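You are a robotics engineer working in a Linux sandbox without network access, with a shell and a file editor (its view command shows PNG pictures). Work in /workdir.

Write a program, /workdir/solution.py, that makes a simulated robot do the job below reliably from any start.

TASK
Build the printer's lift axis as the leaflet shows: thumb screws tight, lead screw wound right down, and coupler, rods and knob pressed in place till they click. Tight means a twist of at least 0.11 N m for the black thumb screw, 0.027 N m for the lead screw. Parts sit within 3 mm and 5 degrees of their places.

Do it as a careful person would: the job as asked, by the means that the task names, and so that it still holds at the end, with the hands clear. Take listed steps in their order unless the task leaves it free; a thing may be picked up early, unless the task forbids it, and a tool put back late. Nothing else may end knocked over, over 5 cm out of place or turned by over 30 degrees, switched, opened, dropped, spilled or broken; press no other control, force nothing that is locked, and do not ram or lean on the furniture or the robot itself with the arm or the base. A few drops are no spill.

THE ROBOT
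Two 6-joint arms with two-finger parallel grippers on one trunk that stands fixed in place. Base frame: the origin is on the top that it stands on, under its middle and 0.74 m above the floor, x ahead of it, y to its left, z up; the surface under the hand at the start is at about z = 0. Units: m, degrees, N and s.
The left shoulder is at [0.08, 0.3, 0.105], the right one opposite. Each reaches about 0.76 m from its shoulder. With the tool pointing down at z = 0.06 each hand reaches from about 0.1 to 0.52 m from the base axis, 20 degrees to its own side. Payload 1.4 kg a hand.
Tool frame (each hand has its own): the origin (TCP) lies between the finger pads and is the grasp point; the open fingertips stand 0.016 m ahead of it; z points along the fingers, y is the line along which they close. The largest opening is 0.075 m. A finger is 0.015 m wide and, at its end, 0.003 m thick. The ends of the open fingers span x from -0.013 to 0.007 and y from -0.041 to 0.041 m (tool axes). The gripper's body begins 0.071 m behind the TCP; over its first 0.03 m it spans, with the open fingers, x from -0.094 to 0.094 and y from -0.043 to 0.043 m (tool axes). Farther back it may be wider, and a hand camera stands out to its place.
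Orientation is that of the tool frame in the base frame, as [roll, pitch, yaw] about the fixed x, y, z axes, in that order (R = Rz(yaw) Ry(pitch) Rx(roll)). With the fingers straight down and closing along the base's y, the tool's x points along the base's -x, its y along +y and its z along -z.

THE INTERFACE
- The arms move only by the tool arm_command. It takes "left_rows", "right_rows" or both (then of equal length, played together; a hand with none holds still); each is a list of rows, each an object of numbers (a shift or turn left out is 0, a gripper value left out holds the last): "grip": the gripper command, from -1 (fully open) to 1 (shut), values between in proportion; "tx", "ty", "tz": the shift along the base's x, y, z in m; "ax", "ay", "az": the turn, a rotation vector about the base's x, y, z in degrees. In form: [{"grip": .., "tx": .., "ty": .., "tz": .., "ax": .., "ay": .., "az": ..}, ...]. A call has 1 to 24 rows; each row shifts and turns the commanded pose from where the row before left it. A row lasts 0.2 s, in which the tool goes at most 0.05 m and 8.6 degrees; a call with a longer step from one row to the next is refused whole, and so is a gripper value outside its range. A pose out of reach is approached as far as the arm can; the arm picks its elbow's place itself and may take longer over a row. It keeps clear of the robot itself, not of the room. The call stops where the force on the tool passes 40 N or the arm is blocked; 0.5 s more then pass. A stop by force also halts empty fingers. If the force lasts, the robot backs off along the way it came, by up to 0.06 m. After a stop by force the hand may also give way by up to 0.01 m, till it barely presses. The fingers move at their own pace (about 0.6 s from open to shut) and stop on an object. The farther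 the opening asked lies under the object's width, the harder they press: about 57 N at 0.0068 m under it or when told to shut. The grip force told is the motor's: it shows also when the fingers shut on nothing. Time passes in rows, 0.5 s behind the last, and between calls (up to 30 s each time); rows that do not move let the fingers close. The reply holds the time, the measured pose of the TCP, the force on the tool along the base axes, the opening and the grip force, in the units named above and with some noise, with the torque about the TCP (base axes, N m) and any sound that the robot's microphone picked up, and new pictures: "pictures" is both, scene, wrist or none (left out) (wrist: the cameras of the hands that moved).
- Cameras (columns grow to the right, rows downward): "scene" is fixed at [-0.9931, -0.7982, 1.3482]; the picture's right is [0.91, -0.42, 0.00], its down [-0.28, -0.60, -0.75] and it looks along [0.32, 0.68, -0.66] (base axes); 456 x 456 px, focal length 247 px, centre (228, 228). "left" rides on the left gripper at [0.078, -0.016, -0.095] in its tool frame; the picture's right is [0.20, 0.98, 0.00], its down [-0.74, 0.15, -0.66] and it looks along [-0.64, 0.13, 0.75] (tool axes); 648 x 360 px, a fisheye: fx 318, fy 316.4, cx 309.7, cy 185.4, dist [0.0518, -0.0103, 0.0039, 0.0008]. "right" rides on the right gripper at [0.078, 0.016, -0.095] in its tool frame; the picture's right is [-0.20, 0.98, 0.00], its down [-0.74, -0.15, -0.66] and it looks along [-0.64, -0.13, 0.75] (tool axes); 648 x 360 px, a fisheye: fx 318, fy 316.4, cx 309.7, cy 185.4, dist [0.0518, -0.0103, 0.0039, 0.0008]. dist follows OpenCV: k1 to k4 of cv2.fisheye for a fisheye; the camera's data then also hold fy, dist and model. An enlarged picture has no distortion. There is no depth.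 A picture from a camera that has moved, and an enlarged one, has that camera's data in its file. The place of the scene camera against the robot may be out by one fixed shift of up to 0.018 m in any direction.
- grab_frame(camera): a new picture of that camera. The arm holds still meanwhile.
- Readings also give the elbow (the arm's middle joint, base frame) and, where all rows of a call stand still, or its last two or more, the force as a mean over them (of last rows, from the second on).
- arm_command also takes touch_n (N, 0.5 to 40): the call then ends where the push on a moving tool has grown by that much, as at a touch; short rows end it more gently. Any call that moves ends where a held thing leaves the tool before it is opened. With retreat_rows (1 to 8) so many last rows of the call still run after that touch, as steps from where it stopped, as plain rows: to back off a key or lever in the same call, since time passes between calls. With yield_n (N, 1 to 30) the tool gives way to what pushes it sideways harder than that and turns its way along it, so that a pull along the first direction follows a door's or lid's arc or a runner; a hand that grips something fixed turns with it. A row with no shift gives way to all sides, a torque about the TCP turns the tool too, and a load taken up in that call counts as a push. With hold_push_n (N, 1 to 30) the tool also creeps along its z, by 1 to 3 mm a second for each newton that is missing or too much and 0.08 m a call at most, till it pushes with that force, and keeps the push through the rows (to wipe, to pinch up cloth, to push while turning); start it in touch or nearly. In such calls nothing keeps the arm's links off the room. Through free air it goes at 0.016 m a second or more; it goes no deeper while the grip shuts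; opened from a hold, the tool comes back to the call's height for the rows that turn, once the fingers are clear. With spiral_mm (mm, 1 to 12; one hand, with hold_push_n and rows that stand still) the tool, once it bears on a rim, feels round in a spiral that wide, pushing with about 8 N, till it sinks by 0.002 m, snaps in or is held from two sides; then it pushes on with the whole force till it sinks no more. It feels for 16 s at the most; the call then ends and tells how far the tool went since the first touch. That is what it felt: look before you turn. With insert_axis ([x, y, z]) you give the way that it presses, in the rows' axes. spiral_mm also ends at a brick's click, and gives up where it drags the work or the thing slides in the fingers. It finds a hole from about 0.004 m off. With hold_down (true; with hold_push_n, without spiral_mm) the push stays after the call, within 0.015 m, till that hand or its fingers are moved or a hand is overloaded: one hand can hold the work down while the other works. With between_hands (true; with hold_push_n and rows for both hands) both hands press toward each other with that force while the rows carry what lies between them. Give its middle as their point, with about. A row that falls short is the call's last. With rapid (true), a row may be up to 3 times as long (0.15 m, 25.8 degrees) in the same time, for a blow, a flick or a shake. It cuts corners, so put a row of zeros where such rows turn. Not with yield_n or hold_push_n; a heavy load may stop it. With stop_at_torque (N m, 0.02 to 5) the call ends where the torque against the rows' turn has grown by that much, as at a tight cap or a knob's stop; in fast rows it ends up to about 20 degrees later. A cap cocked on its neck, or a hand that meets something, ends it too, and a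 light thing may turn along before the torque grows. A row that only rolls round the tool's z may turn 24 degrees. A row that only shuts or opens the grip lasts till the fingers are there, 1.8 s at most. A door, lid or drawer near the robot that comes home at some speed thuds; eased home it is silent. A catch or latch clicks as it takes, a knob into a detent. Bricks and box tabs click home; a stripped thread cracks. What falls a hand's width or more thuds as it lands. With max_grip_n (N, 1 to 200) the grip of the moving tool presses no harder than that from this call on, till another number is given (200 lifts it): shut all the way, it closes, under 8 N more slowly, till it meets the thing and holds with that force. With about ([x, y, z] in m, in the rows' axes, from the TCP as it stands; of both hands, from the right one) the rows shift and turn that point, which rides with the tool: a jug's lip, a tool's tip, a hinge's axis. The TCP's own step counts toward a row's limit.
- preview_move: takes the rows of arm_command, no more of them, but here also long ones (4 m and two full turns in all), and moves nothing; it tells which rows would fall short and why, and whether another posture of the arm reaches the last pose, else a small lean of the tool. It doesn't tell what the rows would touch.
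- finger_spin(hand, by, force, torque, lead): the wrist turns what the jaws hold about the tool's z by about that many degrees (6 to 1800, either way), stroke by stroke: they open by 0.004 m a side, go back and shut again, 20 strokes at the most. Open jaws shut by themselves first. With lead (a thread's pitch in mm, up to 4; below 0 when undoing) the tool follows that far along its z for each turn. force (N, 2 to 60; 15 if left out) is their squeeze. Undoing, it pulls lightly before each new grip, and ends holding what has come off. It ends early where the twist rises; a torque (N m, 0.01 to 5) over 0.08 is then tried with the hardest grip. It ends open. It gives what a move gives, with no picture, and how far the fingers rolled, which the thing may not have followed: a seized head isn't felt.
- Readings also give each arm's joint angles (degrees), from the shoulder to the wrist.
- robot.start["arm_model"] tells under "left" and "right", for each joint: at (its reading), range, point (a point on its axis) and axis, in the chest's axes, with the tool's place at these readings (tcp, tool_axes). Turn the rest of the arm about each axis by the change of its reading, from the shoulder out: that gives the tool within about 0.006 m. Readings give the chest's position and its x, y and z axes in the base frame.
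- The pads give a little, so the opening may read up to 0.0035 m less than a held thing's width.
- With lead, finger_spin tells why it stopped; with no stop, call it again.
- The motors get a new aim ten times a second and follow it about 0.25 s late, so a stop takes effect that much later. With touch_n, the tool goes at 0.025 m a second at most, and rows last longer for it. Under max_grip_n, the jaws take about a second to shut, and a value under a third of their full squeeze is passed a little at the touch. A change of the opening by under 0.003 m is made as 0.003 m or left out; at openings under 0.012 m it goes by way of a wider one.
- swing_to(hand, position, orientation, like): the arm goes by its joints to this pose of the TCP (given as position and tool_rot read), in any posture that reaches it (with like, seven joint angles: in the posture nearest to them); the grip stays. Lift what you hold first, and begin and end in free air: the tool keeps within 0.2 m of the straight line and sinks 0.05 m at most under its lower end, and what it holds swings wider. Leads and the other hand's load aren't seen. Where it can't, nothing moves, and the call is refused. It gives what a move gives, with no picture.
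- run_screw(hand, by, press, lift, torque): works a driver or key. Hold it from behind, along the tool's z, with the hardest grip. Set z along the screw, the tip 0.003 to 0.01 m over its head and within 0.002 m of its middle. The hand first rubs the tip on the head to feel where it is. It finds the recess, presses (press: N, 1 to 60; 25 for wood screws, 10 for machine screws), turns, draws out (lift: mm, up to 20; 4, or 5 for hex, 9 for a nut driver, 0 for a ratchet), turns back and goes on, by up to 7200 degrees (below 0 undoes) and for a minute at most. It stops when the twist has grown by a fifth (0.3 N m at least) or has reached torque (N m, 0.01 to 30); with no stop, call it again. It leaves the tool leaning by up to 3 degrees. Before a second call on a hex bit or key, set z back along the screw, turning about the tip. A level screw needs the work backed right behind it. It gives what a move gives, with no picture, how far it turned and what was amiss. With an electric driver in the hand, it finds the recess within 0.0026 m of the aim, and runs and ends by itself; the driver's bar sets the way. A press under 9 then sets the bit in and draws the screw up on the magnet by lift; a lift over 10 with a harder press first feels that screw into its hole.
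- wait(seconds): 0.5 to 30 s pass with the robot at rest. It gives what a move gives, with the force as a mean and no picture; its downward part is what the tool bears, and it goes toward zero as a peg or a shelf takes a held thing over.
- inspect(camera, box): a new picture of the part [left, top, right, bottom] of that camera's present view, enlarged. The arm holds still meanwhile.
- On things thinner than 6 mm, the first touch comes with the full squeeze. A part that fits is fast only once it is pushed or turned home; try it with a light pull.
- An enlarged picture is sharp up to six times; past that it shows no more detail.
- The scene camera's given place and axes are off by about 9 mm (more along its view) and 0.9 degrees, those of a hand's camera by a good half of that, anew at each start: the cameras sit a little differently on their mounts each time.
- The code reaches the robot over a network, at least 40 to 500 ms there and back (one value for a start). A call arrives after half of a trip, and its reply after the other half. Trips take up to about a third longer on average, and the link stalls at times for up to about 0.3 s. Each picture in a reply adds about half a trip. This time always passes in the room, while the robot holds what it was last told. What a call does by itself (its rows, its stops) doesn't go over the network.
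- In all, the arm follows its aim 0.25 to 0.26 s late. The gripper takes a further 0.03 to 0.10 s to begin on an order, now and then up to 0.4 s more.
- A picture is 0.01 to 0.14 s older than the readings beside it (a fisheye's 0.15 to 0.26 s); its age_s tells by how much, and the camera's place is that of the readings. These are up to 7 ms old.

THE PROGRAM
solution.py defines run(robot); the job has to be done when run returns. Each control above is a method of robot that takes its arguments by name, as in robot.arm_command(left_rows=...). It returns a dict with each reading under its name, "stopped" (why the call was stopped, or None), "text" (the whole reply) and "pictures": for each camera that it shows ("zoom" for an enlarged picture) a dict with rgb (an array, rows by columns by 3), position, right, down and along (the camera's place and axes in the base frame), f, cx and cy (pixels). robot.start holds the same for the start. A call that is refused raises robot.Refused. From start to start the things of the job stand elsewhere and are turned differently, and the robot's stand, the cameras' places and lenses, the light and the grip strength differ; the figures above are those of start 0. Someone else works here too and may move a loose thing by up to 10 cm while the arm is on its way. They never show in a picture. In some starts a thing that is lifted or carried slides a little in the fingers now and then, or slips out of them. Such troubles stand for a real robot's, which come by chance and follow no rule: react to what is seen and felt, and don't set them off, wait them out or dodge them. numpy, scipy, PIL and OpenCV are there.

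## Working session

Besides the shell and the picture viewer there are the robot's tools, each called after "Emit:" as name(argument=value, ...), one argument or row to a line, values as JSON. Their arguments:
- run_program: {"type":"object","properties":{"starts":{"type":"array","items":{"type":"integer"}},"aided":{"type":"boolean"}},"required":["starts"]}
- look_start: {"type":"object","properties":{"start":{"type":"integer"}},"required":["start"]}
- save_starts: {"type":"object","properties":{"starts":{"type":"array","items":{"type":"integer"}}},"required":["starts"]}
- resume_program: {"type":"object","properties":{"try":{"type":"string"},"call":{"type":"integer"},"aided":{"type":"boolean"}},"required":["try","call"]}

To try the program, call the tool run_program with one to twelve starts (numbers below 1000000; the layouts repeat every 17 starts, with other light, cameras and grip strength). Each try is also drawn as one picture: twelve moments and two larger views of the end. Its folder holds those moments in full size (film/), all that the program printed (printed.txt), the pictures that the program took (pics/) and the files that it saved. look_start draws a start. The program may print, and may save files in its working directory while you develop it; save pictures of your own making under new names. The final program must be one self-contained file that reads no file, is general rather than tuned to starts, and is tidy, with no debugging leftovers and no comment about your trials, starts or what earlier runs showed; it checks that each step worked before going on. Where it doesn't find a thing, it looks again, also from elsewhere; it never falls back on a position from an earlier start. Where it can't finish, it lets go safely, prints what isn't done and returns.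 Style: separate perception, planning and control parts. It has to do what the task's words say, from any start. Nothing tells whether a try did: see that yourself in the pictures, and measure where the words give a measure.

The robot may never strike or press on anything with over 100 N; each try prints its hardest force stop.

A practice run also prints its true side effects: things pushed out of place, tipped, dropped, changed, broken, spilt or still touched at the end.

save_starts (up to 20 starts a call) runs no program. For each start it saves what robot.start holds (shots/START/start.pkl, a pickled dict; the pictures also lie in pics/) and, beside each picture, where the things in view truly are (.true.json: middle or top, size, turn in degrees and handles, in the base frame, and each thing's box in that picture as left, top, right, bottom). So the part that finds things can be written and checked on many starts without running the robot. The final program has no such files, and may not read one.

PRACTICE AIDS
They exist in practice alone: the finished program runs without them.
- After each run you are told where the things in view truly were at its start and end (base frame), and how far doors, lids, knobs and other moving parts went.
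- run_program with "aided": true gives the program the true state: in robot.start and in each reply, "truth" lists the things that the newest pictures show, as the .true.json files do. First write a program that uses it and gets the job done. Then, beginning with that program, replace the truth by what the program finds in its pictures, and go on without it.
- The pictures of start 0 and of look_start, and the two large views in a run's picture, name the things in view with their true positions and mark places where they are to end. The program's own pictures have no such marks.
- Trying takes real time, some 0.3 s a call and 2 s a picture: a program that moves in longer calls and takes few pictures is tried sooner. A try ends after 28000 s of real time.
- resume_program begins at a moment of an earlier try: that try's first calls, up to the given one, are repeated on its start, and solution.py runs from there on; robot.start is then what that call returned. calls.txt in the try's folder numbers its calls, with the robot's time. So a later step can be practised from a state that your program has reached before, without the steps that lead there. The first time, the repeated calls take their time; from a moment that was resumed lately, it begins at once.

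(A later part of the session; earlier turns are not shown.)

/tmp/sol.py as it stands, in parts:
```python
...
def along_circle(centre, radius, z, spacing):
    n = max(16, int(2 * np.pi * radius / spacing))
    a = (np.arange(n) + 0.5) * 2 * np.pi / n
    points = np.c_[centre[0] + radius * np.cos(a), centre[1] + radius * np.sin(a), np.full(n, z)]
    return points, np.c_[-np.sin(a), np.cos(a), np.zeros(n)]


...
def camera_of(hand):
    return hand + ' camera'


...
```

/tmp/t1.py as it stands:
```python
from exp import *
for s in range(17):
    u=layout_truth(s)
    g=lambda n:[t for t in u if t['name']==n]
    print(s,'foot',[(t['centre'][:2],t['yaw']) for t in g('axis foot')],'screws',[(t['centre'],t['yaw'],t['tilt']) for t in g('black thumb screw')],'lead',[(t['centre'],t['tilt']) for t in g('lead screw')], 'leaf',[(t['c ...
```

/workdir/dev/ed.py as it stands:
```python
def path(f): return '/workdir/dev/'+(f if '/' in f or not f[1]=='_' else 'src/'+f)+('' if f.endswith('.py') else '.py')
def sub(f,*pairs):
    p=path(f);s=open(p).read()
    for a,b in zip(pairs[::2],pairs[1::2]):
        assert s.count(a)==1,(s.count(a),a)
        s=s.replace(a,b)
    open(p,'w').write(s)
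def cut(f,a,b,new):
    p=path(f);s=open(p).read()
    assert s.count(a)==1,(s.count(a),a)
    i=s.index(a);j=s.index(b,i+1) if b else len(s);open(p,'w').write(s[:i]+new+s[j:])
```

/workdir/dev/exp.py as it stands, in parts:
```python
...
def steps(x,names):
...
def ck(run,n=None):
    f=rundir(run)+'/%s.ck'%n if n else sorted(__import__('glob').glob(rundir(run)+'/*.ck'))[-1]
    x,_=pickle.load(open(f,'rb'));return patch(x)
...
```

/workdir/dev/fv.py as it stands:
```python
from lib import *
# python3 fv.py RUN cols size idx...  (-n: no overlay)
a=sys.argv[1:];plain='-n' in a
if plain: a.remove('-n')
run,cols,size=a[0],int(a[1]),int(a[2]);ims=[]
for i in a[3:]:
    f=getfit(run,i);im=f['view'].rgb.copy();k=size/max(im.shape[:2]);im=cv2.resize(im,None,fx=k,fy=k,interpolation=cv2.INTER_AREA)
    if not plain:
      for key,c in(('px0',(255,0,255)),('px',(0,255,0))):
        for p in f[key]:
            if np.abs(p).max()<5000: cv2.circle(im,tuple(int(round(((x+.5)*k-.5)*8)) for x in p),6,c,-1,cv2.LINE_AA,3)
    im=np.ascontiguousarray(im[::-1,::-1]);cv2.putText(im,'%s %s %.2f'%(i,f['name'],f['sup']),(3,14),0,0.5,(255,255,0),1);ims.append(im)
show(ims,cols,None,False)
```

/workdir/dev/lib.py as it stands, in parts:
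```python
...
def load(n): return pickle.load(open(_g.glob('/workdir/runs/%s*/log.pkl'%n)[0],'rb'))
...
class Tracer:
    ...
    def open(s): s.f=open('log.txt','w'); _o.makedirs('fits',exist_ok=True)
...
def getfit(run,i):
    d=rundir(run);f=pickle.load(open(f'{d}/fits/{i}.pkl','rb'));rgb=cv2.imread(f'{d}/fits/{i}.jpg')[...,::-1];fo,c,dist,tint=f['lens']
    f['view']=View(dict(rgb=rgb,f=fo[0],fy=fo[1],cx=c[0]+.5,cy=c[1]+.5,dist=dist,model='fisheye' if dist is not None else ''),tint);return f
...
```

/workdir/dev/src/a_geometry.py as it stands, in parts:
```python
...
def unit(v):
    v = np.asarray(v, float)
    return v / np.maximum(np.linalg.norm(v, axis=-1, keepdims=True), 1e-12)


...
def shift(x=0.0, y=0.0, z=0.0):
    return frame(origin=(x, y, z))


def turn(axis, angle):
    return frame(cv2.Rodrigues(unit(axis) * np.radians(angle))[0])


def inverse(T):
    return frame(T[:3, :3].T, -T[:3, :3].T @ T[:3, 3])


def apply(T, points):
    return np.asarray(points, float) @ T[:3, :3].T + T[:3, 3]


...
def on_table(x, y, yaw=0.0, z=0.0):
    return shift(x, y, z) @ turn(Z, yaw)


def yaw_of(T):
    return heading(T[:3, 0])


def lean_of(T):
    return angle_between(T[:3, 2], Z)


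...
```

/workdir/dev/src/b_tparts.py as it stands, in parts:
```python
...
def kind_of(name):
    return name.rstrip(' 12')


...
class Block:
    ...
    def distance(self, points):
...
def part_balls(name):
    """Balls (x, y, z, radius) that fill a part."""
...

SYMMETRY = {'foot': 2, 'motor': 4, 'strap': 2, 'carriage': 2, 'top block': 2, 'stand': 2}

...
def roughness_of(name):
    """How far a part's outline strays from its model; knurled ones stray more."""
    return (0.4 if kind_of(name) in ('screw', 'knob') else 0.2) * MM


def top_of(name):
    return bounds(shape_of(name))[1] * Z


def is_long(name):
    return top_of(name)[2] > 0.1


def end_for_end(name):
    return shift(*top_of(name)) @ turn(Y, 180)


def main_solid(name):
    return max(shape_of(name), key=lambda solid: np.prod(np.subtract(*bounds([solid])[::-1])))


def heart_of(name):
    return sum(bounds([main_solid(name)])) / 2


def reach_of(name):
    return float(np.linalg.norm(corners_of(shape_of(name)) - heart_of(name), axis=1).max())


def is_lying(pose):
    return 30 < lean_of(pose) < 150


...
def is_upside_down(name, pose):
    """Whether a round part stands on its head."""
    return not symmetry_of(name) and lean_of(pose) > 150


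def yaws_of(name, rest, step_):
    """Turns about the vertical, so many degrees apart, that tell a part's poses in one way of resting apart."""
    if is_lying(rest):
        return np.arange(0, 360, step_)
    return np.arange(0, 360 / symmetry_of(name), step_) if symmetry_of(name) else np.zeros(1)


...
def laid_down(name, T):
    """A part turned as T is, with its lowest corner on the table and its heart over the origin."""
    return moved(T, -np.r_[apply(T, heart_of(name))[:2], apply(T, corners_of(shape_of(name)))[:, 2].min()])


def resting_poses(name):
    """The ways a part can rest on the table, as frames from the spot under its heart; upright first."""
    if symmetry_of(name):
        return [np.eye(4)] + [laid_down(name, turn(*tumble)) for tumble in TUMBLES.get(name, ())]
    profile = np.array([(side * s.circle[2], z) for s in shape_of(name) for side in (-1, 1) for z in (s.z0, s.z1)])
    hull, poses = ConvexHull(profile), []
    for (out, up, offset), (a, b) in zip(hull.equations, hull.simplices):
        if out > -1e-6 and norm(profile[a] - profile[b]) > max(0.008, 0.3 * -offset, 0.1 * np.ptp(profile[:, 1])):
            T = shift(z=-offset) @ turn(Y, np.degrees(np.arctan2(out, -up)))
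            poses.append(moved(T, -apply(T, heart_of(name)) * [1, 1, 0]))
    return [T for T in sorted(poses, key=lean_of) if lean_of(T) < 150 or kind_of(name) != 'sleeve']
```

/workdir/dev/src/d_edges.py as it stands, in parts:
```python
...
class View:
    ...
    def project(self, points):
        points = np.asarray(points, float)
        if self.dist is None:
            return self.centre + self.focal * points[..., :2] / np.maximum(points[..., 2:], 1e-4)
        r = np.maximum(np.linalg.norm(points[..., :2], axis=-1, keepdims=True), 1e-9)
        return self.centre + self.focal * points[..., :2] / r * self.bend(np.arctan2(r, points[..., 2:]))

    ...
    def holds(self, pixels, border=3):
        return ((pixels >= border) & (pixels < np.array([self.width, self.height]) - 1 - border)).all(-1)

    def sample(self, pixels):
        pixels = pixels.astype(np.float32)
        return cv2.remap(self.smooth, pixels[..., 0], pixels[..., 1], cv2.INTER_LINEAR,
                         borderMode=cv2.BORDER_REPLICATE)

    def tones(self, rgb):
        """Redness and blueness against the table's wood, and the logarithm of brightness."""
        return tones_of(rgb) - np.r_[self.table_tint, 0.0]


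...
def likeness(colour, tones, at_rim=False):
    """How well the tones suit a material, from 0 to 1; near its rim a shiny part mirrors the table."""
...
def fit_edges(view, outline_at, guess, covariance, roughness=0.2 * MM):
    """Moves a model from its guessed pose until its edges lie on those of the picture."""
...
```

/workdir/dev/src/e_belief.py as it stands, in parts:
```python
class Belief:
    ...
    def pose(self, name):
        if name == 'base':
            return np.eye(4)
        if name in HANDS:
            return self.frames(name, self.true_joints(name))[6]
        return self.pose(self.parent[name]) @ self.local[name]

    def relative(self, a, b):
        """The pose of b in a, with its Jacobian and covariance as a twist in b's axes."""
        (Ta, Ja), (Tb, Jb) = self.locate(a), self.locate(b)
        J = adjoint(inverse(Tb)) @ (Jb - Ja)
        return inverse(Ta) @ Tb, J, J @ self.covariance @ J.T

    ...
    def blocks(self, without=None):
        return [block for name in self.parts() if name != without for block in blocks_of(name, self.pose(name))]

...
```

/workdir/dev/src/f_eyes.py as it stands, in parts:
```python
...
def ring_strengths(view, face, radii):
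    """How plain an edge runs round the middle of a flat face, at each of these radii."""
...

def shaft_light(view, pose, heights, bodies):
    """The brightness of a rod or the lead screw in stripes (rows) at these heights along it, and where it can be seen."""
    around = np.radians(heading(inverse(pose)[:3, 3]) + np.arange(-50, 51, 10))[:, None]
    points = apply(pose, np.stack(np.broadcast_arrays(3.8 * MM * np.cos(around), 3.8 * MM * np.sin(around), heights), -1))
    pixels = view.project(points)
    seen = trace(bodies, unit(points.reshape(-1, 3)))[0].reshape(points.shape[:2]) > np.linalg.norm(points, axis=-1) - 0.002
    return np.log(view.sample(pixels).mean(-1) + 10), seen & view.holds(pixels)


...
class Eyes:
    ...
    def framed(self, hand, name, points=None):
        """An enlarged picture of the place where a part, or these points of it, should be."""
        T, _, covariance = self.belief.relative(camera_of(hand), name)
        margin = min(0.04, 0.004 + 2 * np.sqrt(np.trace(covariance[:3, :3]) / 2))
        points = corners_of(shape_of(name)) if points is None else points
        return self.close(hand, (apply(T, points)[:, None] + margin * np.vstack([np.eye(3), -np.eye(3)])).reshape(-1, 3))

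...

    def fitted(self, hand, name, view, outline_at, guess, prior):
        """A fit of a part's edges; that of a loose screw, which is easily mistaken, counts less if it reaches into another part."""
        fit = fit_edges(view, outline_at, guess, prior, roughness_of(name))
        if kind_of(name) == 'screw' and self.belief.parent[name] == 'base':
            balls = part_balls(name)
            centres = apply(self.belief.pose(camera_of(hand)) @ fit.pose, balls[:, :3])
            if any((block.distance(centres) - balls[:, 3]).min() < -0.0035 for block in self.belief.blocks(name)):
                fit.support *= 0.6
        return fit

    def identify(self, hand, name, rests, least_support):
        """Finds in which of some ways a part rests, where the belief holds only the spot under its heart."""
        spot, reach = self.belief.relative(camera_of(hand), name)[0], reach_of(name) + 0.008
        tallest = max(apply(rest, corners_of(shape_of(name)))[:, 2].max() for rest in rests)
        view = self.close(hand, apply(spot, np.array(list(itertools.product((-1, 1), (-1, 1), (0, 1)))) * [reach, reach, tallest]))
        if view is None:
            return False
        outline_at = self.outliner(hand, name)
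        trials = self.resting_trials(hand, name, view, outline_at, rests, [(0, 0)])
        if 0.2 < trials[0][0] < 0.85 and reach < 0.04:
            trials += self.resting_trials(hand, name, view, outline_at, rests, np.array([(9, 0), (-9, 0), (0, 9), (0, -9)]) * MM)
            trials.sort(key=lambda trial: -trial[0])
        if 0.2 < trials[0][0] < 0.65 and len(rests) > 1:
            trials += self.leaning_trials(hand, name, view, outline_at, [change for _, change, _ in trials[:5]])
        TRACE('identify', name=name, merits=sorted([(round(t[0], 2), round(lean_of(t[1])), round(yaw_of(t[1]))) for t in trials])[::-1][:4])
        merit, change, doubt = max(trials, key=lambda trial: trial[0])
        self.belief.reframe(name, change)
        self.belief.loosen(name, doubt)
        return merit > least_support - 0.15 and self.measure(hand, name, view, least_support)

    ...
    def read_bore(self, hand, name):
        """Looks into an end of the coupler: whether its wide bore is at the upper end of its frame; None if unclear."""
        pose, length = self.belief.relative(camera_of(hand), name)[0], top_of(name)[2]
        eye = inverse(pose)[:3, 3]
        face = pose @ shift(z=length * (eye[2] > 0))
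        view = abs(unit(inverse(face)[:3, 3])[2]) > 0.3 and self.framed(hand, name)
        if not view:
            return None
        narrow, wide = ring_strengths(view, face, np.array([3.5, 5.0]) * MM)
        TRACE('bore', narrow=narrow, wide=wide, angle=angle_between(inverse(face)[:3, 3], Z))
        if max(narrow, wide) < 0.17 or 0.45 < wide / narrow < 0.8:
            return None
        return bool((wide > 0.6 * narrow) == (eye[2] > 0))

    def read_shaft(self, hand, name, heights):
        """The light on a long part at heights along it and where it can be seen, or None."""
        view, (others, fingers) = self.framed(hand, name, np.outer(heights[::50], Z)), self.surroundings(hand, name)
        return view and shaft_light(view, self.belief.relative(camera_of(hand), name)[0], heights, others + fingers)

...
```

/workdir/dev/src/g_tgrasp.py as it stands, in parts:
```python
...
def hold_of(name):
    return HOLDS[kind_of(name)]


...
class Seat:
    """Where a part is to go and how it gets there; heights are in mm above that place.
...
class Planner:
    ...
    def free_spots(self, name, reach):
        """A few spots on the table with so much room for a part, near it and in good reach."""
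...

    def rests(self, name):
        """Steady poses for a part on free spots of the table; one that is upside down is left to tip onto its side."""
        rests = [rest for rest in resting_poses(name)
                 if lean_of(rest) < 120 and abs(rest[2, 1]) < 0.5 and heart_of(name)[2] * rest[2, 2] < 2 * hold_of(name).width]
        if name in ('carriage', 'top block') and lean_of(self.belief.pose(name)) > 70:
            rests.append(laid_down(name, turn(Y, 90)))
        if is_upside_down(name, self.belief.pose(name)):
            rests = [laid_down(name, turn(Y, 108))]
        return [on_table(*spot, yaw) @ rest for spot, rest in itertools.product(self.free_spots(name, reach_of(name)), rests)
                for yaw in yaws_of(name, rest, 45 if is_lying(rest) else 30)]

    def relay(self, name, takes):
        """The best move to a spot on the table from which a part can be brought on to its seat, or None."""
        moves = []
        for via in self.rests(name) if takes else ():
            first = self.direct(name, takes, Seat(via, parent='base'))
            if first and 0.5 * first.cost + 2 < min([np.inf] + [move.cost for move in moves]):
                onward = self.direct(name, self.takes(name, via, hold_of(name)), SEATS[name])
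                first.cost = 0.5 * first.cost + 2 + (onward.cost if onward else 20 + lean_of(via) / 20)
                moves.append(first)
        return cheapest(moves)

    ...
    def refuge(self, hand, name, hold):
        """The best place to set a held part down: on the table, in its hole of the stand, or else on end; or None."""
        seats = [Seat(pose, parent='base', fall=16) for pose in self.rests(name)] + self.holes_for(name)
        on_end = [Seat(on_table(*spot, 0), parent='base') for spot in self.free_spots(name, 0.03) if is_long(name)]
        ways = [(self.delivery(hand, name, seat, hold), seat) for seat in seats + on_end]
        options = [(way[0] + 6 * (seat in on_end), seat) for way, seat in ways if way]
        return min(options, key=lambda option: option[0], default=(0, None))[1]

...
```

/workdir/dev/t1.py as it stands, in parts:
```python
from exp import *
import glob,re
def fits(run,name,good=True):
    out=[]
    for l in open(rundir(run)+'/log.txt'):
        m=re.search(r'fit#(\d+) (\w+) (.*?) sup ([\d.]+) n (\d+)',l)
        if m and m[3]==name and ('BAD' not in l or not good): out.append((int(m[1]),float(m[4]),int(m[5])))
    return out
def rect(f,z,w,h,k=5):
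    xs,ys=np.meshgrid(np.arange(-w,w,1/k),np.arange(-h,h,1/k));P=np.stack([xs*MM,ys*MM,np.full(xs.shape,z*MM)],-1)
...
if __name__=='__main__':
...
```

View /tmp/a.png

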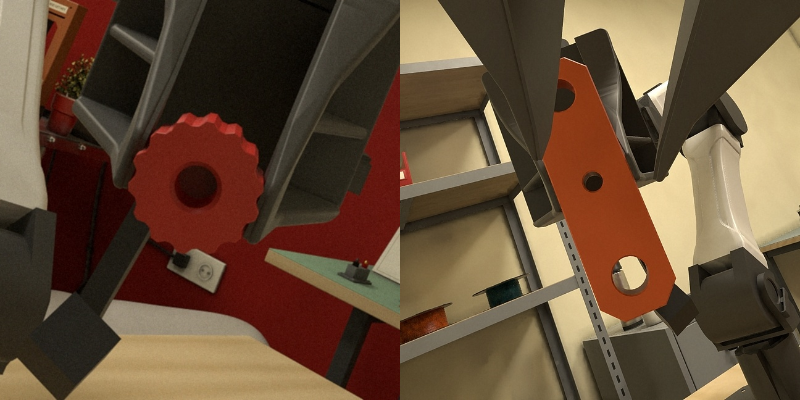

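```bash
cd /workdir/dev; cat > e1.py <<'E'
from ed import *
sub('f_eyes','''def shaft_light(''','''def end_face(name, pose):
    """The frame of the end of a part that is turned to the camera, and whether that is its top; None if it is seen edge on."""
    is_top = inverse(pose)[2, 3] > 0
    face = pose @ shift(*top_of(name) * is_top)
    return (face, is_top) if abs(unit(inverse(face)[:3, 3])[2]) > 0.3 else None


def shows_wrong_end(view, name, pose):
    """Whether the bore of the knob, or the nut or bearing of a bar, shows that it lies the other way up than at this pose."""
    end = name in ('knob', 'carriage', 'top block') and end_face(name, pose)
    if not end:
        return False
    face, is_top = end
    if name == 'knob':
        return is_top and ring_strengths(view, face, np.array([4.4]) * MM)[0] > 0.17
    ring = view.sample(view.project(apply(face, along_circle((0, 0), 7.7 * MM, 0, 1)[0])))
    return (likeness(main_solid(name).colour, view.tones(ring)).mean() > 0.5) == is_top


def shaft_light(''')
cut('f_eyes','    def fitted(','    def identify(','''    def fitted(self, hand, name, view, outline_at, guess, prior):
        """A fit of a part's edges; that of a loose part counts less if it can't be right."""
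        fit = fit_edges(view, outline_at, guess, prior, roughness_of(name))
        if self.belief.parent[name] == 'base':
            if shows_wrong_end(view, name, fit.pose) or kind_of(name) == 'screw' and self.intrudes(hand, name, fit.pose):
                fit.support *= 0.5
        return fit

    def intrudes(self, hand, name, pose):
        """Whether a part at this pose in a camera would reach into another."""
        balls = part_balls(name)
        centres = apply(self.belief.pose(camera_of(hand)) @ pose, balls[:, :3])
        return any((block.distance(centres) - balls[:, 3]).min() < -0.0035 for block in self.belief.blocks(name))

''')
cut('f_eyes','        pose, length = self.belief.relative(camera_of(hand), name)[0], top_of(name)[2]','    def read_shaft','''        end = end_face(name, self.belief.relative(camera_of(hand), name)[0])
        view = end and self.framed(hand, name)
        if not view:
            return None
        narrow, wide = ring_strengths(view, end[0], np.array([3.5, 5.0]) * MM)
        TRACE('bore', narrow=narrow, wide=wide)
        if max(narrow, wide) < 0.17 or 0.45 < wide / narrow < 0.8:
            return None
        return bool((wide > 0.6 * narrow) == end[1])

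''')
E
python3 e1.py; grep -n "self.belief.parent\[" src/f_eyes.py | head; sed -n '/^class Belief/,/def snapshot/p' src/e_belief.py | head -60; cat > t2.py <<'E'
from t1 import *
for i in (2,9):
    f=getfit('061',i);e=end_face(f['name'],f['pose']);print(f['name'],e and e[1],shows_wrong_end(f['view'],f['name'],f['pose']),shows_wrong_end(f['view'],f['name'],f['pose']@end_for_end(f['name'])))
    if e: print(ring_strengths(f['view'],e[0],np.array([3.6,4,4.4,4.8,5.2])*MM))
for i in (291,292,302):
    f=getfit('060_start120',i);print(shows_wrong_end(f['view'],f['name'],f['pose']),shows_wrong_end(f['view'],f['name'],f['pose']@end_for_end(f['name'])))
E
python3 t2.py
```

```text
150:        if kind_of(name) == 'screw' and self.belief.parent[name] == 'base':
222:        results = [self.measure(hand, name, least_support=0.38 if is_long(name) and self.belief.parent[name] == hand else 0.55)
249:        hand = self.belief.parent[name]
277:        if self.belief.parent[name] == 'base':
class Belief:
    """A Kalman filter over the arms' errors and the poses of the cameras and parts.

    Each frame rides on a parent: the base, a hand or another part. An arm moves as if its stand
    were a little off its place, and a joint's true angle is its reading plus an offset, a sag under
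    weight, its play, and a rest that changes with posture.
    """

    JOINT_ERRORS = np.array([[1.5, 0.6, 0.6, 3.5, 3.5, 3.5], [0.0, 0.04, 0.06, 0.3, 0.4, 0.3],
                             [0.06, 0.03, 0.03, 0.05, 0.06, 0.06], [0.06, 0.04, 0.04, 0.07, 0.08, 0.1]])
    USUAL_ERRORS = np.array([np.zeros(6), [0.0, 0.06, 0.06, 0.45, 0.6, 0.2],
                             [-0.13, -0.02, -0.01, -0.02, -0.03, -0.05], np.zeros(6)])

    def __init__(self):
        self.covariance = np.zeros((0, 0))
        self.slots, self.parent, self.local = {}, {}, {}
        self.errors, self.reading, self.play, self.load = {}, {}, {}, {}
        self.unlucky, self.trodden, self.shyness = {hand: [] for hand in HANDS}, {hand: [] for hand in HANDS}, 0.0
        for hand in HANDS:
            self.allot(hand, np.diag(self.JOINT_ERRORS.ravel() ** 2))
            self.errors[hand] = self.USUAL_ERRORS.copy()
            self.put(hand + ' stand', 'base', shift(*shoulder(hand)) @ turn(Y, -0.7), spread([16, 6, 6], [0.6, 0.7, 0.1]))
            self.play[hand], self.load[hand] = np.zeros(6), 0.0

    def allot(self, name, covariance):
        if name not in self.slots:
            size = len(self.covariance)
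            self.slots[name] = slice(size, size + len(covariance))
            self.covariance = np.pad(self.covariance, (0, len(covariance)))
        slot = self.slots[name]
        self.covariance[slot, :] = self.covariance[:, slot] = 0
        self.covariance[slot, slot] = covariance

    def put(self, name, parent, pose, covariance):
        self.allot(name, covariance)
        self.parent[name], self.local[name] = parent, pose

    def loosen(self, name, covariance):
        self.covariance[self.slots[name], self.slots[name]] += covariance

    def note_joints(self, hand, q, play=None):
        change = q - self.reading.get(hand, q)
        self.reading[hand] = q
        self.play[hand] = played(self.play[hand], change) if play is None else play
        kept = np.exp(-max(0.0, norm(change) - 0.2) / 60)
        rest = slice(self.slots[hand].stop - 6, self.slots[hand].stop)
        self.errors[hand][3] *= kept
        self.covariance[rest, :] *= kept
        self.covariance[:, rest] *= kept
        self.covariance[rest, rest] += (1 - kept ** 2) * np.diag(self.JOINT_ERRORS[3] ** 2)

    def factors(self, hand, q, play):
        ones = np.ones(np.shape(q))
        return np.stack([ones, gravity_torques(chain(hand, q), self.load[hand]), ones * play, ones], -2)

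    def true_joints(self, hand):
        q = self.reading[hand]
        return q + (self.factors(hand, q, self.play[hand]) * self.errors[hand]).sum(-2)

    def readings_for(self, hand, q, play=0.0):
knob False False True
[0.6785 0.9085 0.8524 0.5761 0.2434]
carriage False False True
[0.4313 0.7353 0.6634 0.5996 0.234 ]
True False
True False
True False
```

```bash
cd /workdir/dev; cat > e1.py <<'E'
from ed import *
sub('f_eyes',"""        if self.belief.parent[name] == 'base':
            if shows""","""        if self.belief.parent.get(name) == 'base':
            if shows""",'fit.support *= 0.5','fit.support *= 0.4',
'''    if not end:
        return False
    face, is_top = end
''','''    if not end:
        return False
    face, is_top = end
    ring = view.project(apply(face, along_circle((0, 0), 7.7 * MM, 0, 1)[0]))
    if not view.holds(ring).all():
        return False
''','''    ring = view.sample(view.project(apply(face, along_circle((0, 0), 7.7 * MM, 0, 1)[0])))
    return (likeness(main_solid(name).colour, view.tones(ring))''','''    return (likeness(main_solid(name).colour, view.tones(view.sample(ring)))''',
"name in ('knob', 'carriage', 'top block') and","name in ('knob', *BARS) and")
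sub('b_tparts',"SYMMETRY = {","BARS = ('carriage', 'top block')\nSYMMETRY = {")
cut('g_tgrasp','    def rests(self, name):','    def relay(','''    def rests(self, name):
        """Steady poses for a part on free spots of the table; one that is upside down is left to tip onto its side."""
        rests = [rest for rest in resting_poses(name)
                 if lean_of(rest) < 120 and abs(rest[2, 1]) < 0.5 and heart_of(name)[2] * rest[2, 2] < 2 * hold_of(name).width]
        if name in BARS and lean_of(self.belief.pose(name)) > 70:
            rests.append(stood_on_end(name))
        if is_upside_down(name, self.belief.pose(name)):
            rests = [laid_down(name, turn(Y, 108))]
        return self.laid_out(name, rests, reach_of(name))

    def laid_out(self, name, rests, reach):
        return [on_table(*spot, yaw) @ rest for spot, rest in itertools.product(self.free_spots(name, reach), rests)
                for yaw in yaws_of(name, rest, 45 if is_lying(rest) else 30)]

''')
sub('g_tgrasp',"""        on_end = [Seat(on_table(*spot, 0), parent='base') for spot in self.free_spots(name, 0.03) if is_long(name)]
""","""        on_end = [Seat(pose, parent='base') for pose in self.laid_out(name, [stood_on_end(name)], 0.03) if is_long(name) or name in BARS]
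""")
sub('b_tparts','def resting_poses(name):','''def stood_on_end(name):
    return laid_down(name, turn(Y, 90 * (name in BARS)))


def resting_poses(name):''')
E
python3 e1.py; cat > t2.py <<'E'
from t1 import *
for i in (279,291):
    f=getfit('060_start120',i);T=f['cam']@f['pose'];print(T[:3,3],yaw_of(T))
x=ck('060_start120');print(x.steps[0][0])
d=load('060_start120')['truth'];print([ (t['centre'],t['yaw']) for tr in (d[0],d[len(d)//2],d[-1],d[-8]) for t in tr if t['name']=='top block'])
E
python3 t2.py; grep -n "top block" ../runs/060_start120/log.txt | head -4 | cut -c1-200; grep -n "move name\|pressing" ../runs/060_start120/log.txt | cut -c1-120
```

```text
[ 0.1235 -0.0376  0.0002] 152.5839996692038
[ 0.0851 -0.1177  0.0174] -17.20366177811663
fit the top block
[([0.125, -0.04, 0.009], 153.0), ([0.125, -0.04, 0.009], 153.0), ([0.125, -0.04, 0.009], 153.0), ([0.125, -0.04, 0.009], 153.0)]
67:[124 242] identify name=top block merits=[(0.76, 0, 3), (0.75, 0, 3), (0.73, 0, -177), (0.17, 0, 67)]
68:[124 242] fit#41 right top block sup 0.81 n 207 surprise 1.6  [ 3.  -2.3  0.8 -0.  -0.1  0. ]
69:[124 242] roll name=top block way=None took=[]
77:[129 250] COMPARE foot [-2, 3, 1] 0/0 | carriage [-2, 2, 0] 0/0 | top block [-1, 3, 1] 0/0 | strap [-3, 1, 0] 0/0 | motor [-1, 2, 0] 0/0 | knob [-3, 1, 0] 0/0 | coupler [-3, 2, 0] 88/90 | bushing 1
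82:[132 262] move name=motor hand=right cost=0.661 tilt=0.0 pinch=[0.   0.   0.03] relay=False
96:[163 312] move name=strap hand=left cost=0.8905 tilt=0.0 pinch=[0.     0.     0.0086] relay=False
113:[199 365] move name=screw 1 hand=right cost=0.6261 tilt=0.0 pinch=[0.    0.    0.027] relay=False
129:[229 414] move name=screw 2 hand=right cost=4.5575 tilt=32.0 pinch=[0.0011 0.     0.0287] relay=False
236:[523 1073] move name=coupler hand=left cost=6.1074 tilt=50.0 pinch=[-0.0015  0.      0.0163] relay=False
283:[587 1172] move name=rod 1 hand=left cost=1.1778 tilt=10.0 pinch=[0.    0.    0.108] relay=False
306:[636 1264] move name=rod 2 hand=right cost=0.927 tilt=10.0 pinch=[0.    0.    0.108] relay=False
341:[677 1336] move name=sleeve 1 hand=left cost=5.0665 tilt=32.0 pinch=[0.    0.    0.054] relay=False
355:[713 1392] move name=sleeve 2 hand=right cost=4.9992 tilt=32.0 pinch=[0.    0.    0.054] relay=False
371:[746 1439] move name=carriage hand=right cost=3.9055 tilt=20.0 pinch=[0.   0.   0.01] relay=False
389:[794 1513] move name=bushing 1 hand=left cost=1.1756 tilt=20.0 pinch=[0.     0.     0.0205] relay=False
407:[835 1573] move name=bushing 2 hand=left cost=1.1163 tilt=20.0 pinch=[0.     0.     0.0205] relay=False
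425:[866 1614] pressing name=carriage hand=right cost=1.1922 tilt=20.0 pinch=[0.     0.     0.0092]
439:[896 1658] move name=lead screw hand=left cost=1.8054 tilt=26.0 pinch=[0.    0.    0.085] relay=False
501:[1073 2023] move name=top block hand=right cost=3.1148 tilt=32.0 pinch=[0.    0.    0.011] relay=False
527:[1097 2071] move name=top block hand=right cost=10.587 tilt=150.0 pinch=[-0.0025  0.      0.0052] relay=[0.325, 0.18
538:[1125 2122] move name=top block hand=left cost=5.028 tilt=44.0 pinch=[0.     0.     0.0095] relay=False
548:[1135 2142] move name=top block hand=left cost=5.9324 tilt=60.0 pinch=[0.     0.     0.0095] relay=False
```

```bash
cd /workdir/dev; grep -n "" ../runs/060_start126/log.txt | sed -n '/STEP fit the screw 1/,/STEP fit the screw 2/p' | grep -v "hunt\|BAD" | cut -c1-260 | head -24; grep -n "force\b.*N\|40" ../runs/060_start126/log.txt | grep reply | grep -v "twist\|torque" | cut -c1-330 | head -5
```

```text
115:[197 324] STEP fit the screw 1 cpu 51 rss 498 foot [0.175, -0.089] -66 | motor [0, 0, 0]/0 | strap [1, 0, 0]/0
116:[197 324] move name=screw 1 hand=right cost=7.3963 tilt=90.0 pinch=[-0.0035  0.      0.027 ] relay=[0.172, 0.087, 0.002]
117:[202 359] fit#64 right screw 1 sup 0.98 n 189 surprise 0.4  [ 0.  -0.4  0.   0.2 -0.1 -0. ]
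118:[204 361] fit#65 right screw 1 sup 0.99 n 179 surprise 0.8  [ 0.2  0.3  0.7  0.6 -0.1 -0. ]
119:[212 370] SETTLE [[-1.1, -0.3, 1.1], [-1.1, -0.4, 1.2], [-1.0, -0.1, 1.3], [-1.1, -0.0, 1.1], [-1.1, -0.2, 1.1], [-1.1, 0.1, 1.0], [-1.1, -0.2, 1.0], [-0.9, -0.1, 1.0]] dq [-0.02 -0.05 -0.15  0.37  0.01 -0.19] q [-18.  46.  66.  63. -15.  25.] F [-3.9 -0.5
120:[213 371] gripped name=screw 1 w=0.0156 miss=[ 2.2 -1.1  1. ]
121:[214 371]   reply arm_command {} stopped in row 5 (right hand): the held thing left the tool; the commanded pose is now the measured one []
122:[214 373] MISHAP Setback the right arm stopped: stopped in row 5 (right hand): the held thing left the tool; the commanded pose is now the measured one ['fit', 'fetch', 'take', 'glide', 'follow']
123:[228 397] identify name=screw 1 merits=[(0.89, 75, -41), (0.75, 90, -49), (0.56, 75, -32), (0.55, 75, 70)]
124:[228 397] fit#66 right screw 1 sup 0.98 n 146 surprise 0.7  [ 0.6 -2.8  2.4 -0.   0.3  0. ]
125:[230 399] fit#67 right screw 1 sup 0.98 n 146 surprise 0.1  [ 0.1 -0.1  0.  -0.   0.  -0. ]
126:[232 402] fit#68 right screw 1 sup 0.98 n 146 surprise 0.1  [ 0.  -0.1 -0.   0.1  0.  -0. ]
127:[232 402] roll name=screw 1 way=[[-0.0521 -0.0756  0.    ]] took=[3.3]
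128:[232 402] move name=screw 1 hand=right cost=7.1715 tilt=80.0 pinch=[0.    0.    0.027] relay=[0.172, 0.087, 0.002]
129:[235 431] fit#69 right screw 1 sup 0.96 n 188 surprise 1.5  [ 0.2  1.1  1.5 -0.3 -0.1  0.1]
130:[237 432] fit#70 right screw 1 sup 0.94 n 188 surprise 0.4  [ 0.2 -0.3  0.  -0.  -0.  -0. ]
131:[241 437] gripped name=screw 1 w=0.0156 miss=[0.3 0.3 0.2]
132:[246 450] fit#71 right screw 1 sup 0.97 n 140 surprise 1.2  [-0.2 -0.4  0.1 -0.1  0.7  0. ]
133:[247 450] fit#72 right screw 1 sup 0.99 n 140 surprise 0.6  [-1.  -0.  -0.2 -0.   1.3  0. ]
134:[247 450] fit#73 right screw 1 sup 0.99 n 139 surprise 0.7  [-0.9 -0.1 -0.2 -0.1  1.5  0. ]
135:[247 450] fit#74 right screw 1 sup 0.98 n 139 surprise 0.5  [-0.4 -0.  -0.  -0.2  1.   0. ]
136:[247 450] held name=screw 1 merits=[0.85 0.85 0.86 0.84] changes=[[0, 0, 0, 0, 1, 0], [0, -1, 0, -1, 1, 1], [-1, -1, 0, -1, 2, 0], [-2, -1, 0, 0, 3, 0]]
137:[252 457] SETTLE [[0.3, -0.6, -1.2], [-0.4, 0.2, -2.0], [-0.0, -0.9, -0.9], [-0.4, -0.5, -1.5], [0.3, 0.2, -1.0]] dq [ 0.01  0.23 -0.15  0.02  0.07  0.02] q [70. 39. 75. 60.  0. 24.] F [0.4 1.1 0.4]
138:[254 460] lowered name=screw 1 height=-0.0845 floor=0.0 F=[-1.1  0.9  2.9] lat=[-0.2 -0.5]
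183:[300 517]   reply arm_command {} stopped in row 4 (left hand): the force on the tool passed its limit at 40 N (the readings are from after the stop); the commanded pose is now the measured one []
```

```bash
cd /workdir/dev; grep -n "" ../runs/060_start123/log.txt | sed -n '/STEP fit the top block/,/STEP fit the knob/p' | grep -v "hunt" | cut -c1-150 | head -60
```

```text
589:[1146 2177] STEP fit the top block cpu 135 rss 510 foot [0.253, 0.02] -4 | bushing 2 [0, 0, 0]/0 | lead screw [0, 0, 0]/0
590:[1146 2177] move name=top block hand=left cost=3.9011 tilt=32.0 pinch=[0.    0.    0.011] relay=False
591:[1151 2188] fit#345 left top block sup 0.82 n 186 surprise 0.8  [-0.6 -0.7 -0.3 -0.   0.1  0.1]
592:[1153 2190] fit#346 left top block sup 0.79 n 186 surprise 0.9  [-0.3 -0.6 -0.2  0.   0.  -0. ]
593:[1157 2197] gripped name=top block w=0.0333 miss=[ 0.5 -0.2  1.9]
594:[1164 2219] fit#347 right foot sup 0.71 n 220 surprise 1.6  [-1.8 -1.   0.1  0.   0.1 -0.1]
595:[1165 2219] fit#348 right rod 1 sup 0.92 n 101 surprise 1.1  [ 0.1 -0.3  0.4 -0.1 -0.  -0. ]
596:[1166 2219] fit#349 right rod 2 sup 0.91 n 103 surprise 1.5  [-0.1  0.2  0.2  0.1  0.2  0. ]
597:[1167 2219] fit#350 left lead screw sup 0.74 n 25 surprise 1.2  [-0.  1. -0. -0.  0.  0.]
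598:[1168 2219] fit#351 right lead screw sup 0.86 n 82 surprise 1.7  [ 0.3 -0.  -0.5  0.1  0.1  0. ]
599:[1169 2219] fit#352 left top block sup 0.60 n 154 surprise 3.2  [-0.4 -0.3 -2.4  0.1 -1.1 -0.3]
600:[1170 2219] fit#353 right top block sup 0.66 n 135 surprise 4.1  [-0.4 -0.2 -0.8  0.1  0.9 -0.5]
601:[1178 2234] enter name=top block attempt=0 push=0.0 past=6.0371 F=[ 1.1 -1.3  0.8]
602:[1182 2240] enter name=top block attempt=0 push=0.0 past=1.188 F=[ 1.2 -0.7  2.6]
603:[1184 2242] fit#354 right foot sup 0.74 n 219 surprise 0.8  [ 0.5  0.1  0.1  0.  -0.   0. ]
604:[1185 2242] fit#355 right rod 1 sup 0.93 n 44 surprise 0.2  [-0.  0. -0.  0.  0. -0.]
605:[1186 2242] fit#356 left rod 2 sup 0.90 n 23 surprise 0.9  [-0.   0.2 -0.1  0.1 -0.1 -0. ]
606:[1187 2242] fit#357 right rod 2 sup 0.91 n 45 surprise 0.8  [ 0.1  0.   0.1 -0.1 -0.  -0. ]
607:[1188 2242] fit#358 left lead screw sup 0.39 n 26 surprise 1.1 BAD [-0.1  0.1 -0.4 -0.   0.  -0. ]
608:[1189 2242] fit#359 right lead screw sup 0.95 n 41 surprise 0.4  [-0.  0. -0.  0. -0. -0.]
609:[1190 2242] fit#360 left top block sup 0.64 n 144 surprise 0.5  [ 0.3 -0.  -0.1 -0.  -0.5 -0. ]
610:[1191 2242] fit#361 right top block sup 0.97 n 132 surprise 3.2  [-0.4  0.1  0.2  0.3  0.7 -0.1]
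611:[1193 2242] fit#362 left top block sup 0.60 n 144 surprise 0.4  [ 0.3 -0.  -0.1 -0.  -0.  -0.1]
612:[1193 2242] fit#363 right top block sup 0.98 n 132 surprise 3.0  [-0.6 -0.   0.3  0.3  0.8 -0. ]
613:[1193 2242] fit#364 left top block sup 0.62 n 144 surprise 0.2  [ 0. -0. -0. -0.  0. -0.]
614:[1193 2242] fit#365 right top block sup 0.98 n 132 surprise 3.0  [-0.6  0.   0.3  0.4  0.8 -0. ]
615:[1193 2242] fit#366 left top block sup 0.62 n 144 surprise 0.2  [ 0.1 -0.  -0.   0.  -0.  -0.1]
616:[1193 2242] fit#367 right top block sup 0.98 n 132 surprise 2.9  [-0.6  0.   0.3  0.4  0.8  0. ]
617:[1193 2242] fit#368 right top block sup 0.98 n 132 surprise 0.5  [-0.   0.1 -0.   0.1  0.1  0.1]
618:[1193 2242] fit#369 left top block sup 0.58 n 145 surprise 2.4  [ 0.1 -0.  -0.5 -0.1 -0.6 -0.3]
619:[1193 2242] fit#370 right top block sup 0.98 n 132 surprise 0.7  [-0.   0.1 -0.   0.2  0.1  0.2]
620:[1193 2242] fit#371 left top block sup 0.59 n 145 surprise 2.3  [ 0.1 -0.  -0.5 -0.1 -0.5 -0.2]
621:[1193 2242] fit#372 right top block sup 0.98 n 132 surprise 0.3  [-0.   0.1 -0.1  0.1  0.1  0.1]
622:[1193 2242] fit#373 left top block sup 0.57 n 145 surprise 2.6  [ 0.1  0.1 -0.6 -0.1 -0.5 -0.3]
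623:[1193 2242] held name=top block merits=[0.74 0.69 0.69 0.69 0.68 0.67 0.68] changes=[[0, 0, 0, 0, 0, 0], [0, 0, 0, 0, 0, 0], [0, 0, 0, 0, 0, 0], [
624:[1196 2254] enter name=top block attempt=1 push=0.0 past=2.876 F=[ 0.7 -2.6  1. ]
625:[1200 2260] enter name=top block attempt=2 push=0.0 past=-0.2851 F=[ 0.4 -0.4  1.9]
626:[1206 2269] enter name=top block attempt=3 push=0.0 past=0.5928 F=[0.5 0.1 1.9]
627:[1214 2280] enter name=top block attempt=4 push=0.0 past=0.6257 F=[-0.8 -1.4  2.3]
628:[1218 2286] enter name=top block attempt=5 push=0.0 past=0.7677 F=[-0.4 -1.4  2.2]
629:[1225 2295] enter name=top block attempt=6 push=0.0 past=0.9876 F=[ 0.9 -1.1  1.8]
630:[1237 2310] SETTLE [[-1.2, -1.3, 2.7], [-1.0, 0.6, 0.6], [-1.0, 0.2, 0.3], [-1.1, 0.1, 0.3], [-1.2, 0.2, 0.2], [-1.1, 0.3, 0.1], [-1.1, 0.0, 0.4],
631:[1238 2312] enter name=top block attempt=7 push=0.0 past=-1.6092 F=[-1.7 -1.   2.9]
632:[1244 2320] SETTLE [[0.5, -0.7, 1.9], [0.8, 0.1, 2.0], [0.3, -0.1, 1.6], [0.7, 0.5, 1.4], [0.3, 0.1, 1.3]] dq [-0.06 -0.24  0.06 -0.18 -0.17  0.28
633:[1245 2323] enter name=top block attempt=8 push=0.0 past=-3.0267 F=[-1.4  0.1  5.1]
634:[1250 2331] enter name=top block attempt=9 push=0.0 past=-2.6244 F=[-0.8 -0.5  4.6]
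635:[1262 2346] SETTLE [[1.5, -1.3, 0.8], [1.2, -1.5, -0.1], [0.7, -1.3, 0.5], [0.9, -1.1, 0.2], [0.6, -0.7, 1.9], [0.2, -1.1, 1.2], [0.8, -1.5, -0.2]
636:[1263 2348] enter name=top block attempt=10 push=0.0 past=5.5048 F=[ 0.5 -2.2  0.7]
637:[1265 2352] lowered name=top block height=4.2177 floor=0.0 F=[ 0.3 -2.1  4.1] lat=[ 1.  -1.9]
638:[1268 2355] fit#374 left top block sup 0.91 n 171 surprise 1.0  [-0.4  0.6  0.9  0.3  0.5 -0.2]
639:[1269 2355] fit#375 right top block sup 0.88 n 204 surprise 2.4  [ 0.4  0.3 -0.3  0.7 -0.4  0.2]
640:[1269 2355] check name=top block seen=True off=[0.1635 0.4106 0.5744] angle=0.946
641:[1269 2355] STEP fit the knob cpu 142 rss 510 foot [0.253, 0.02] -4 | lead screw [0, 0, 0]/0 | top block [0, 1, -1]/0
```

```bash
cd /workdir/dev; python3 fv.py 060_start123 3 420 346 352 353 360 361 374; grep -n "" ../runs/060_start126/log.txt | sed -n '172,190p' | grep -v hunt| cut -c1-170
```

```text
172:[295 507] fit#104 right screw 1 sup 0.91 n 90 surprise 1.0  [ 0.2  0.1 -0.1 -0.1 -1.2  0. ]
173:[295 507] fit#105 left screw 1 sup 0.96 n 125 surprise 0.3  [ 0.4  0.1  0.1  0.1 -0.6 -0. ]
174:[295 507] fit#106 right screw 1 sup 0.91 n 90 surprise 0.9  [ 0.5  0.1 -0.1 -0.1 -0.8  0. ]
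175:[295 507] fit#107 right screw 1 sup 0.93 n 88 surprise 1.1  [-1.2  0.  -1.  -0.1  0.1  0. ]
176:[295 507] fit#108 left screw 1 sup 0.93 n 113 surprise 0.5  [ 0.3  0.   0.4  0.   0.2 -0. ]
177:[295 507] fit#109 right screw 1 sup 0.95 n 92 surprise 1.0  [-0.7  0.  -0.6 -0.2 -0.7  0. ]
178:[295 507] fit#110 left screw 1 sup 0.90 n 113 surprise 1.9  [ 1.4 -0.1  1.4  0.   0.4  0. ]
179:[295 507] fit#111 right screw 1 sup 0.94 n 91 surprise 1.1  [-0.8  0.  -0.7 -0.2 -0.7  0. ]
180:[295 507] fit#112 left screw 1 sup 0.91 n 113 surprise 1.7  [ 1.2 -0.1  1.3  0.   0.4  0. ]
181:[295 507] held name=screw 1 merits=[0.86 0.84 0.83 0.82 0.83 0.82 0.83] changes=[[0, 0, 0, 0, 0, 0], [0, 0, 0, 0, 1, 0], [-1, 0, 0, 0, 2, -1], [-1, 0, 0, 0, 1, 0], [0
182:[298 515] enter name=screw 1 attempt=0 push=0.0 past=5.4178 F=[ 0.6 -0.3  1.7]
183:[300 517]   reply arm_command {} stopped in row 4 (left hand): the force on the tool passed its limit at 40 N (the readings are from after the stop); the commanded po
184:[300 518] lowered name=screw 1 height=7.3223 floor=5.3 F=[-0.4  0.2  0.6] lat=[-1.  -0.6]
185:[303 521] fit#113 left screw 1 sup 0.98 n 90 surprise 0.6  [-0.  -0.  -0.2  0.2 -0.6 -0. ]
186:[304 521] fit#114 right screw 1 sup 0.79 n 93 surprise 0.7  [ 0.2 -0.2 -0.2 -0.2  0.4  0. ]
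187:[304 521] check name=screw 1 seen=True off=[-0.0718  0.2042  4.9292] angle=0.1805
188:[304 521] STEP fit the screw 2 cpu 115 rss 498 foot [0.175, -0.089] -66 | strap [0, -1, 0]/0 | screw 1 [-1, 0, 5]/0
189:[304 521] move name=screw 2 hand=right cost=7.4304 tilt=80.0 pinch=[0.0049 0.     0.0279] relay=[0.351, -0.36, 0.002]
190:[307 543] fit#115 right screw 2 sup 0.93 n 133 surprise 1.7  [ 0.3  0.  -2.2  0.7  0.2 -0. ]
```

View /tmp/a.png

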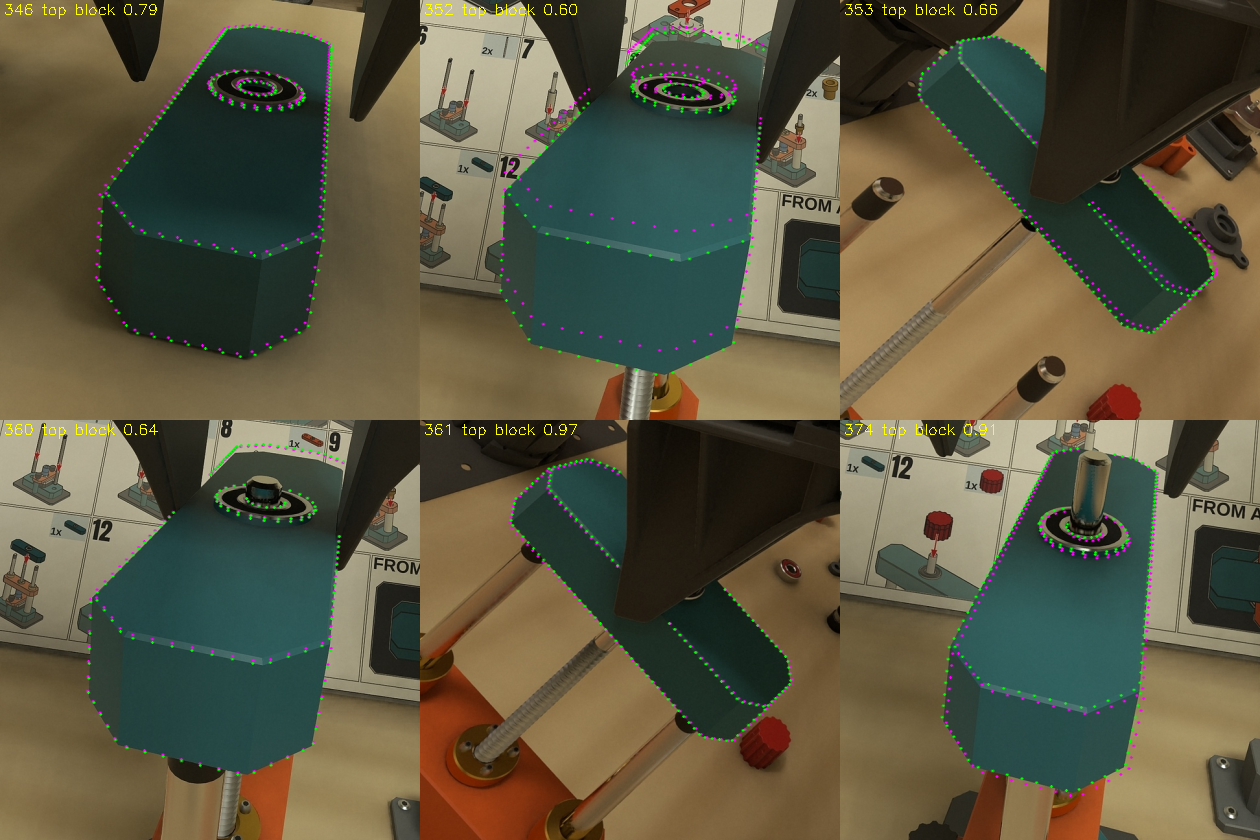

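```bash
cd /workdir/dev; cat > st.py <<'E'
import glob,re,sys,collections
pat=sys.argv[1]
A=collections.defaultdict(list);M=collections.Counter();n=0
for d in sorted(glob.glob('/workdir/runs/'+pat+'/log.txt')):
    if d.split('/')[-2]=='060_start120': continue
    t=open(d).read()
    if 'STEP survey' not in t and 'STEP find the parts' not in t: continue
    n+=1;last={}
    for m in re.finditer(r'enter name=(.*?) attempt=(\d+)',t):
        k=m[1].rstrip(' 12');last[m[1]]=max(last.get(m[1],0),int(m[2]))
    for k,v in last.items(): A[k.rstrip(' 12')].append(v)
    for m in re.finditer(r'MISHAP (\w+) (.*?) \[',t): M[re.sub(r' [12]\b','',m[2])[:60]]+=1
print(n,'runs')
for k,v in A.items(): print(k,len(v),sorted([x for x in v if x],reverse=True))
for k,v in M.most_common(30): print(v,k)
E
python3 st.py '0[456][046]_*'
```

```text
23 runs
motor 22 [1, 1]
strap 21 [1]
screw 42 [5, 4, 3, 2, 1]
coupler 21 [9, 4, 4, 1, 1, 1, 1, 1, 1, 1]
rod 39 [5, 1, 1, 1]
sleeve 38 [1, 1, 1, 1, 1, 1, 1, 1, 1]
carriage 19 []
bushing 38 [9, 1, 1]
lead screw 19 [9, 1, 1]
top block 19 [10, 1, 1, 1]
knob 19 [1, 1, 1]
18 the left arm finds no free way
14 the strap is not where it was
14 the rod cannot reach its place in this grasp
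11 the motor cannot reach its place in this grasp
11 the rod is not where it was
11 swing_to was refused: it found no way there; nothing moved
5 the screw has slid in the fingers
4 the screw is not where it was
4 the strap cannot reach its place in this grasp
4 a pose is out of reach
3 the coupler does not go in
2 the top block cannot reach its place in this grasp
2 the knob is not where it was
2 the screw has stopped short of the strap
2 the carriage cannot reach its place in this grasp
2 the knob cannot reach its place in this grasp
2 the knob has slid in the fingers
2 the coupler has slid in the fingers
2 the screw has moved
2 the bushing has slid in the fingers
1 the rod does not go in
1 the right arm stopped: stopped in row 15 (right hand): the f
1 the right arm stopped: stopped in row 19 (right hand): the f
1 the bushing does not go in
1 the left arm stopped: stopped in row 4 (left hand): the forc
1 the left arm stopped: stopped in row 3 (left hand): the held
1 the motor has slid in the fingers
1 the motor does not go in
1 the rod has slid in the fingers
1 the lead screw does not come tight
```

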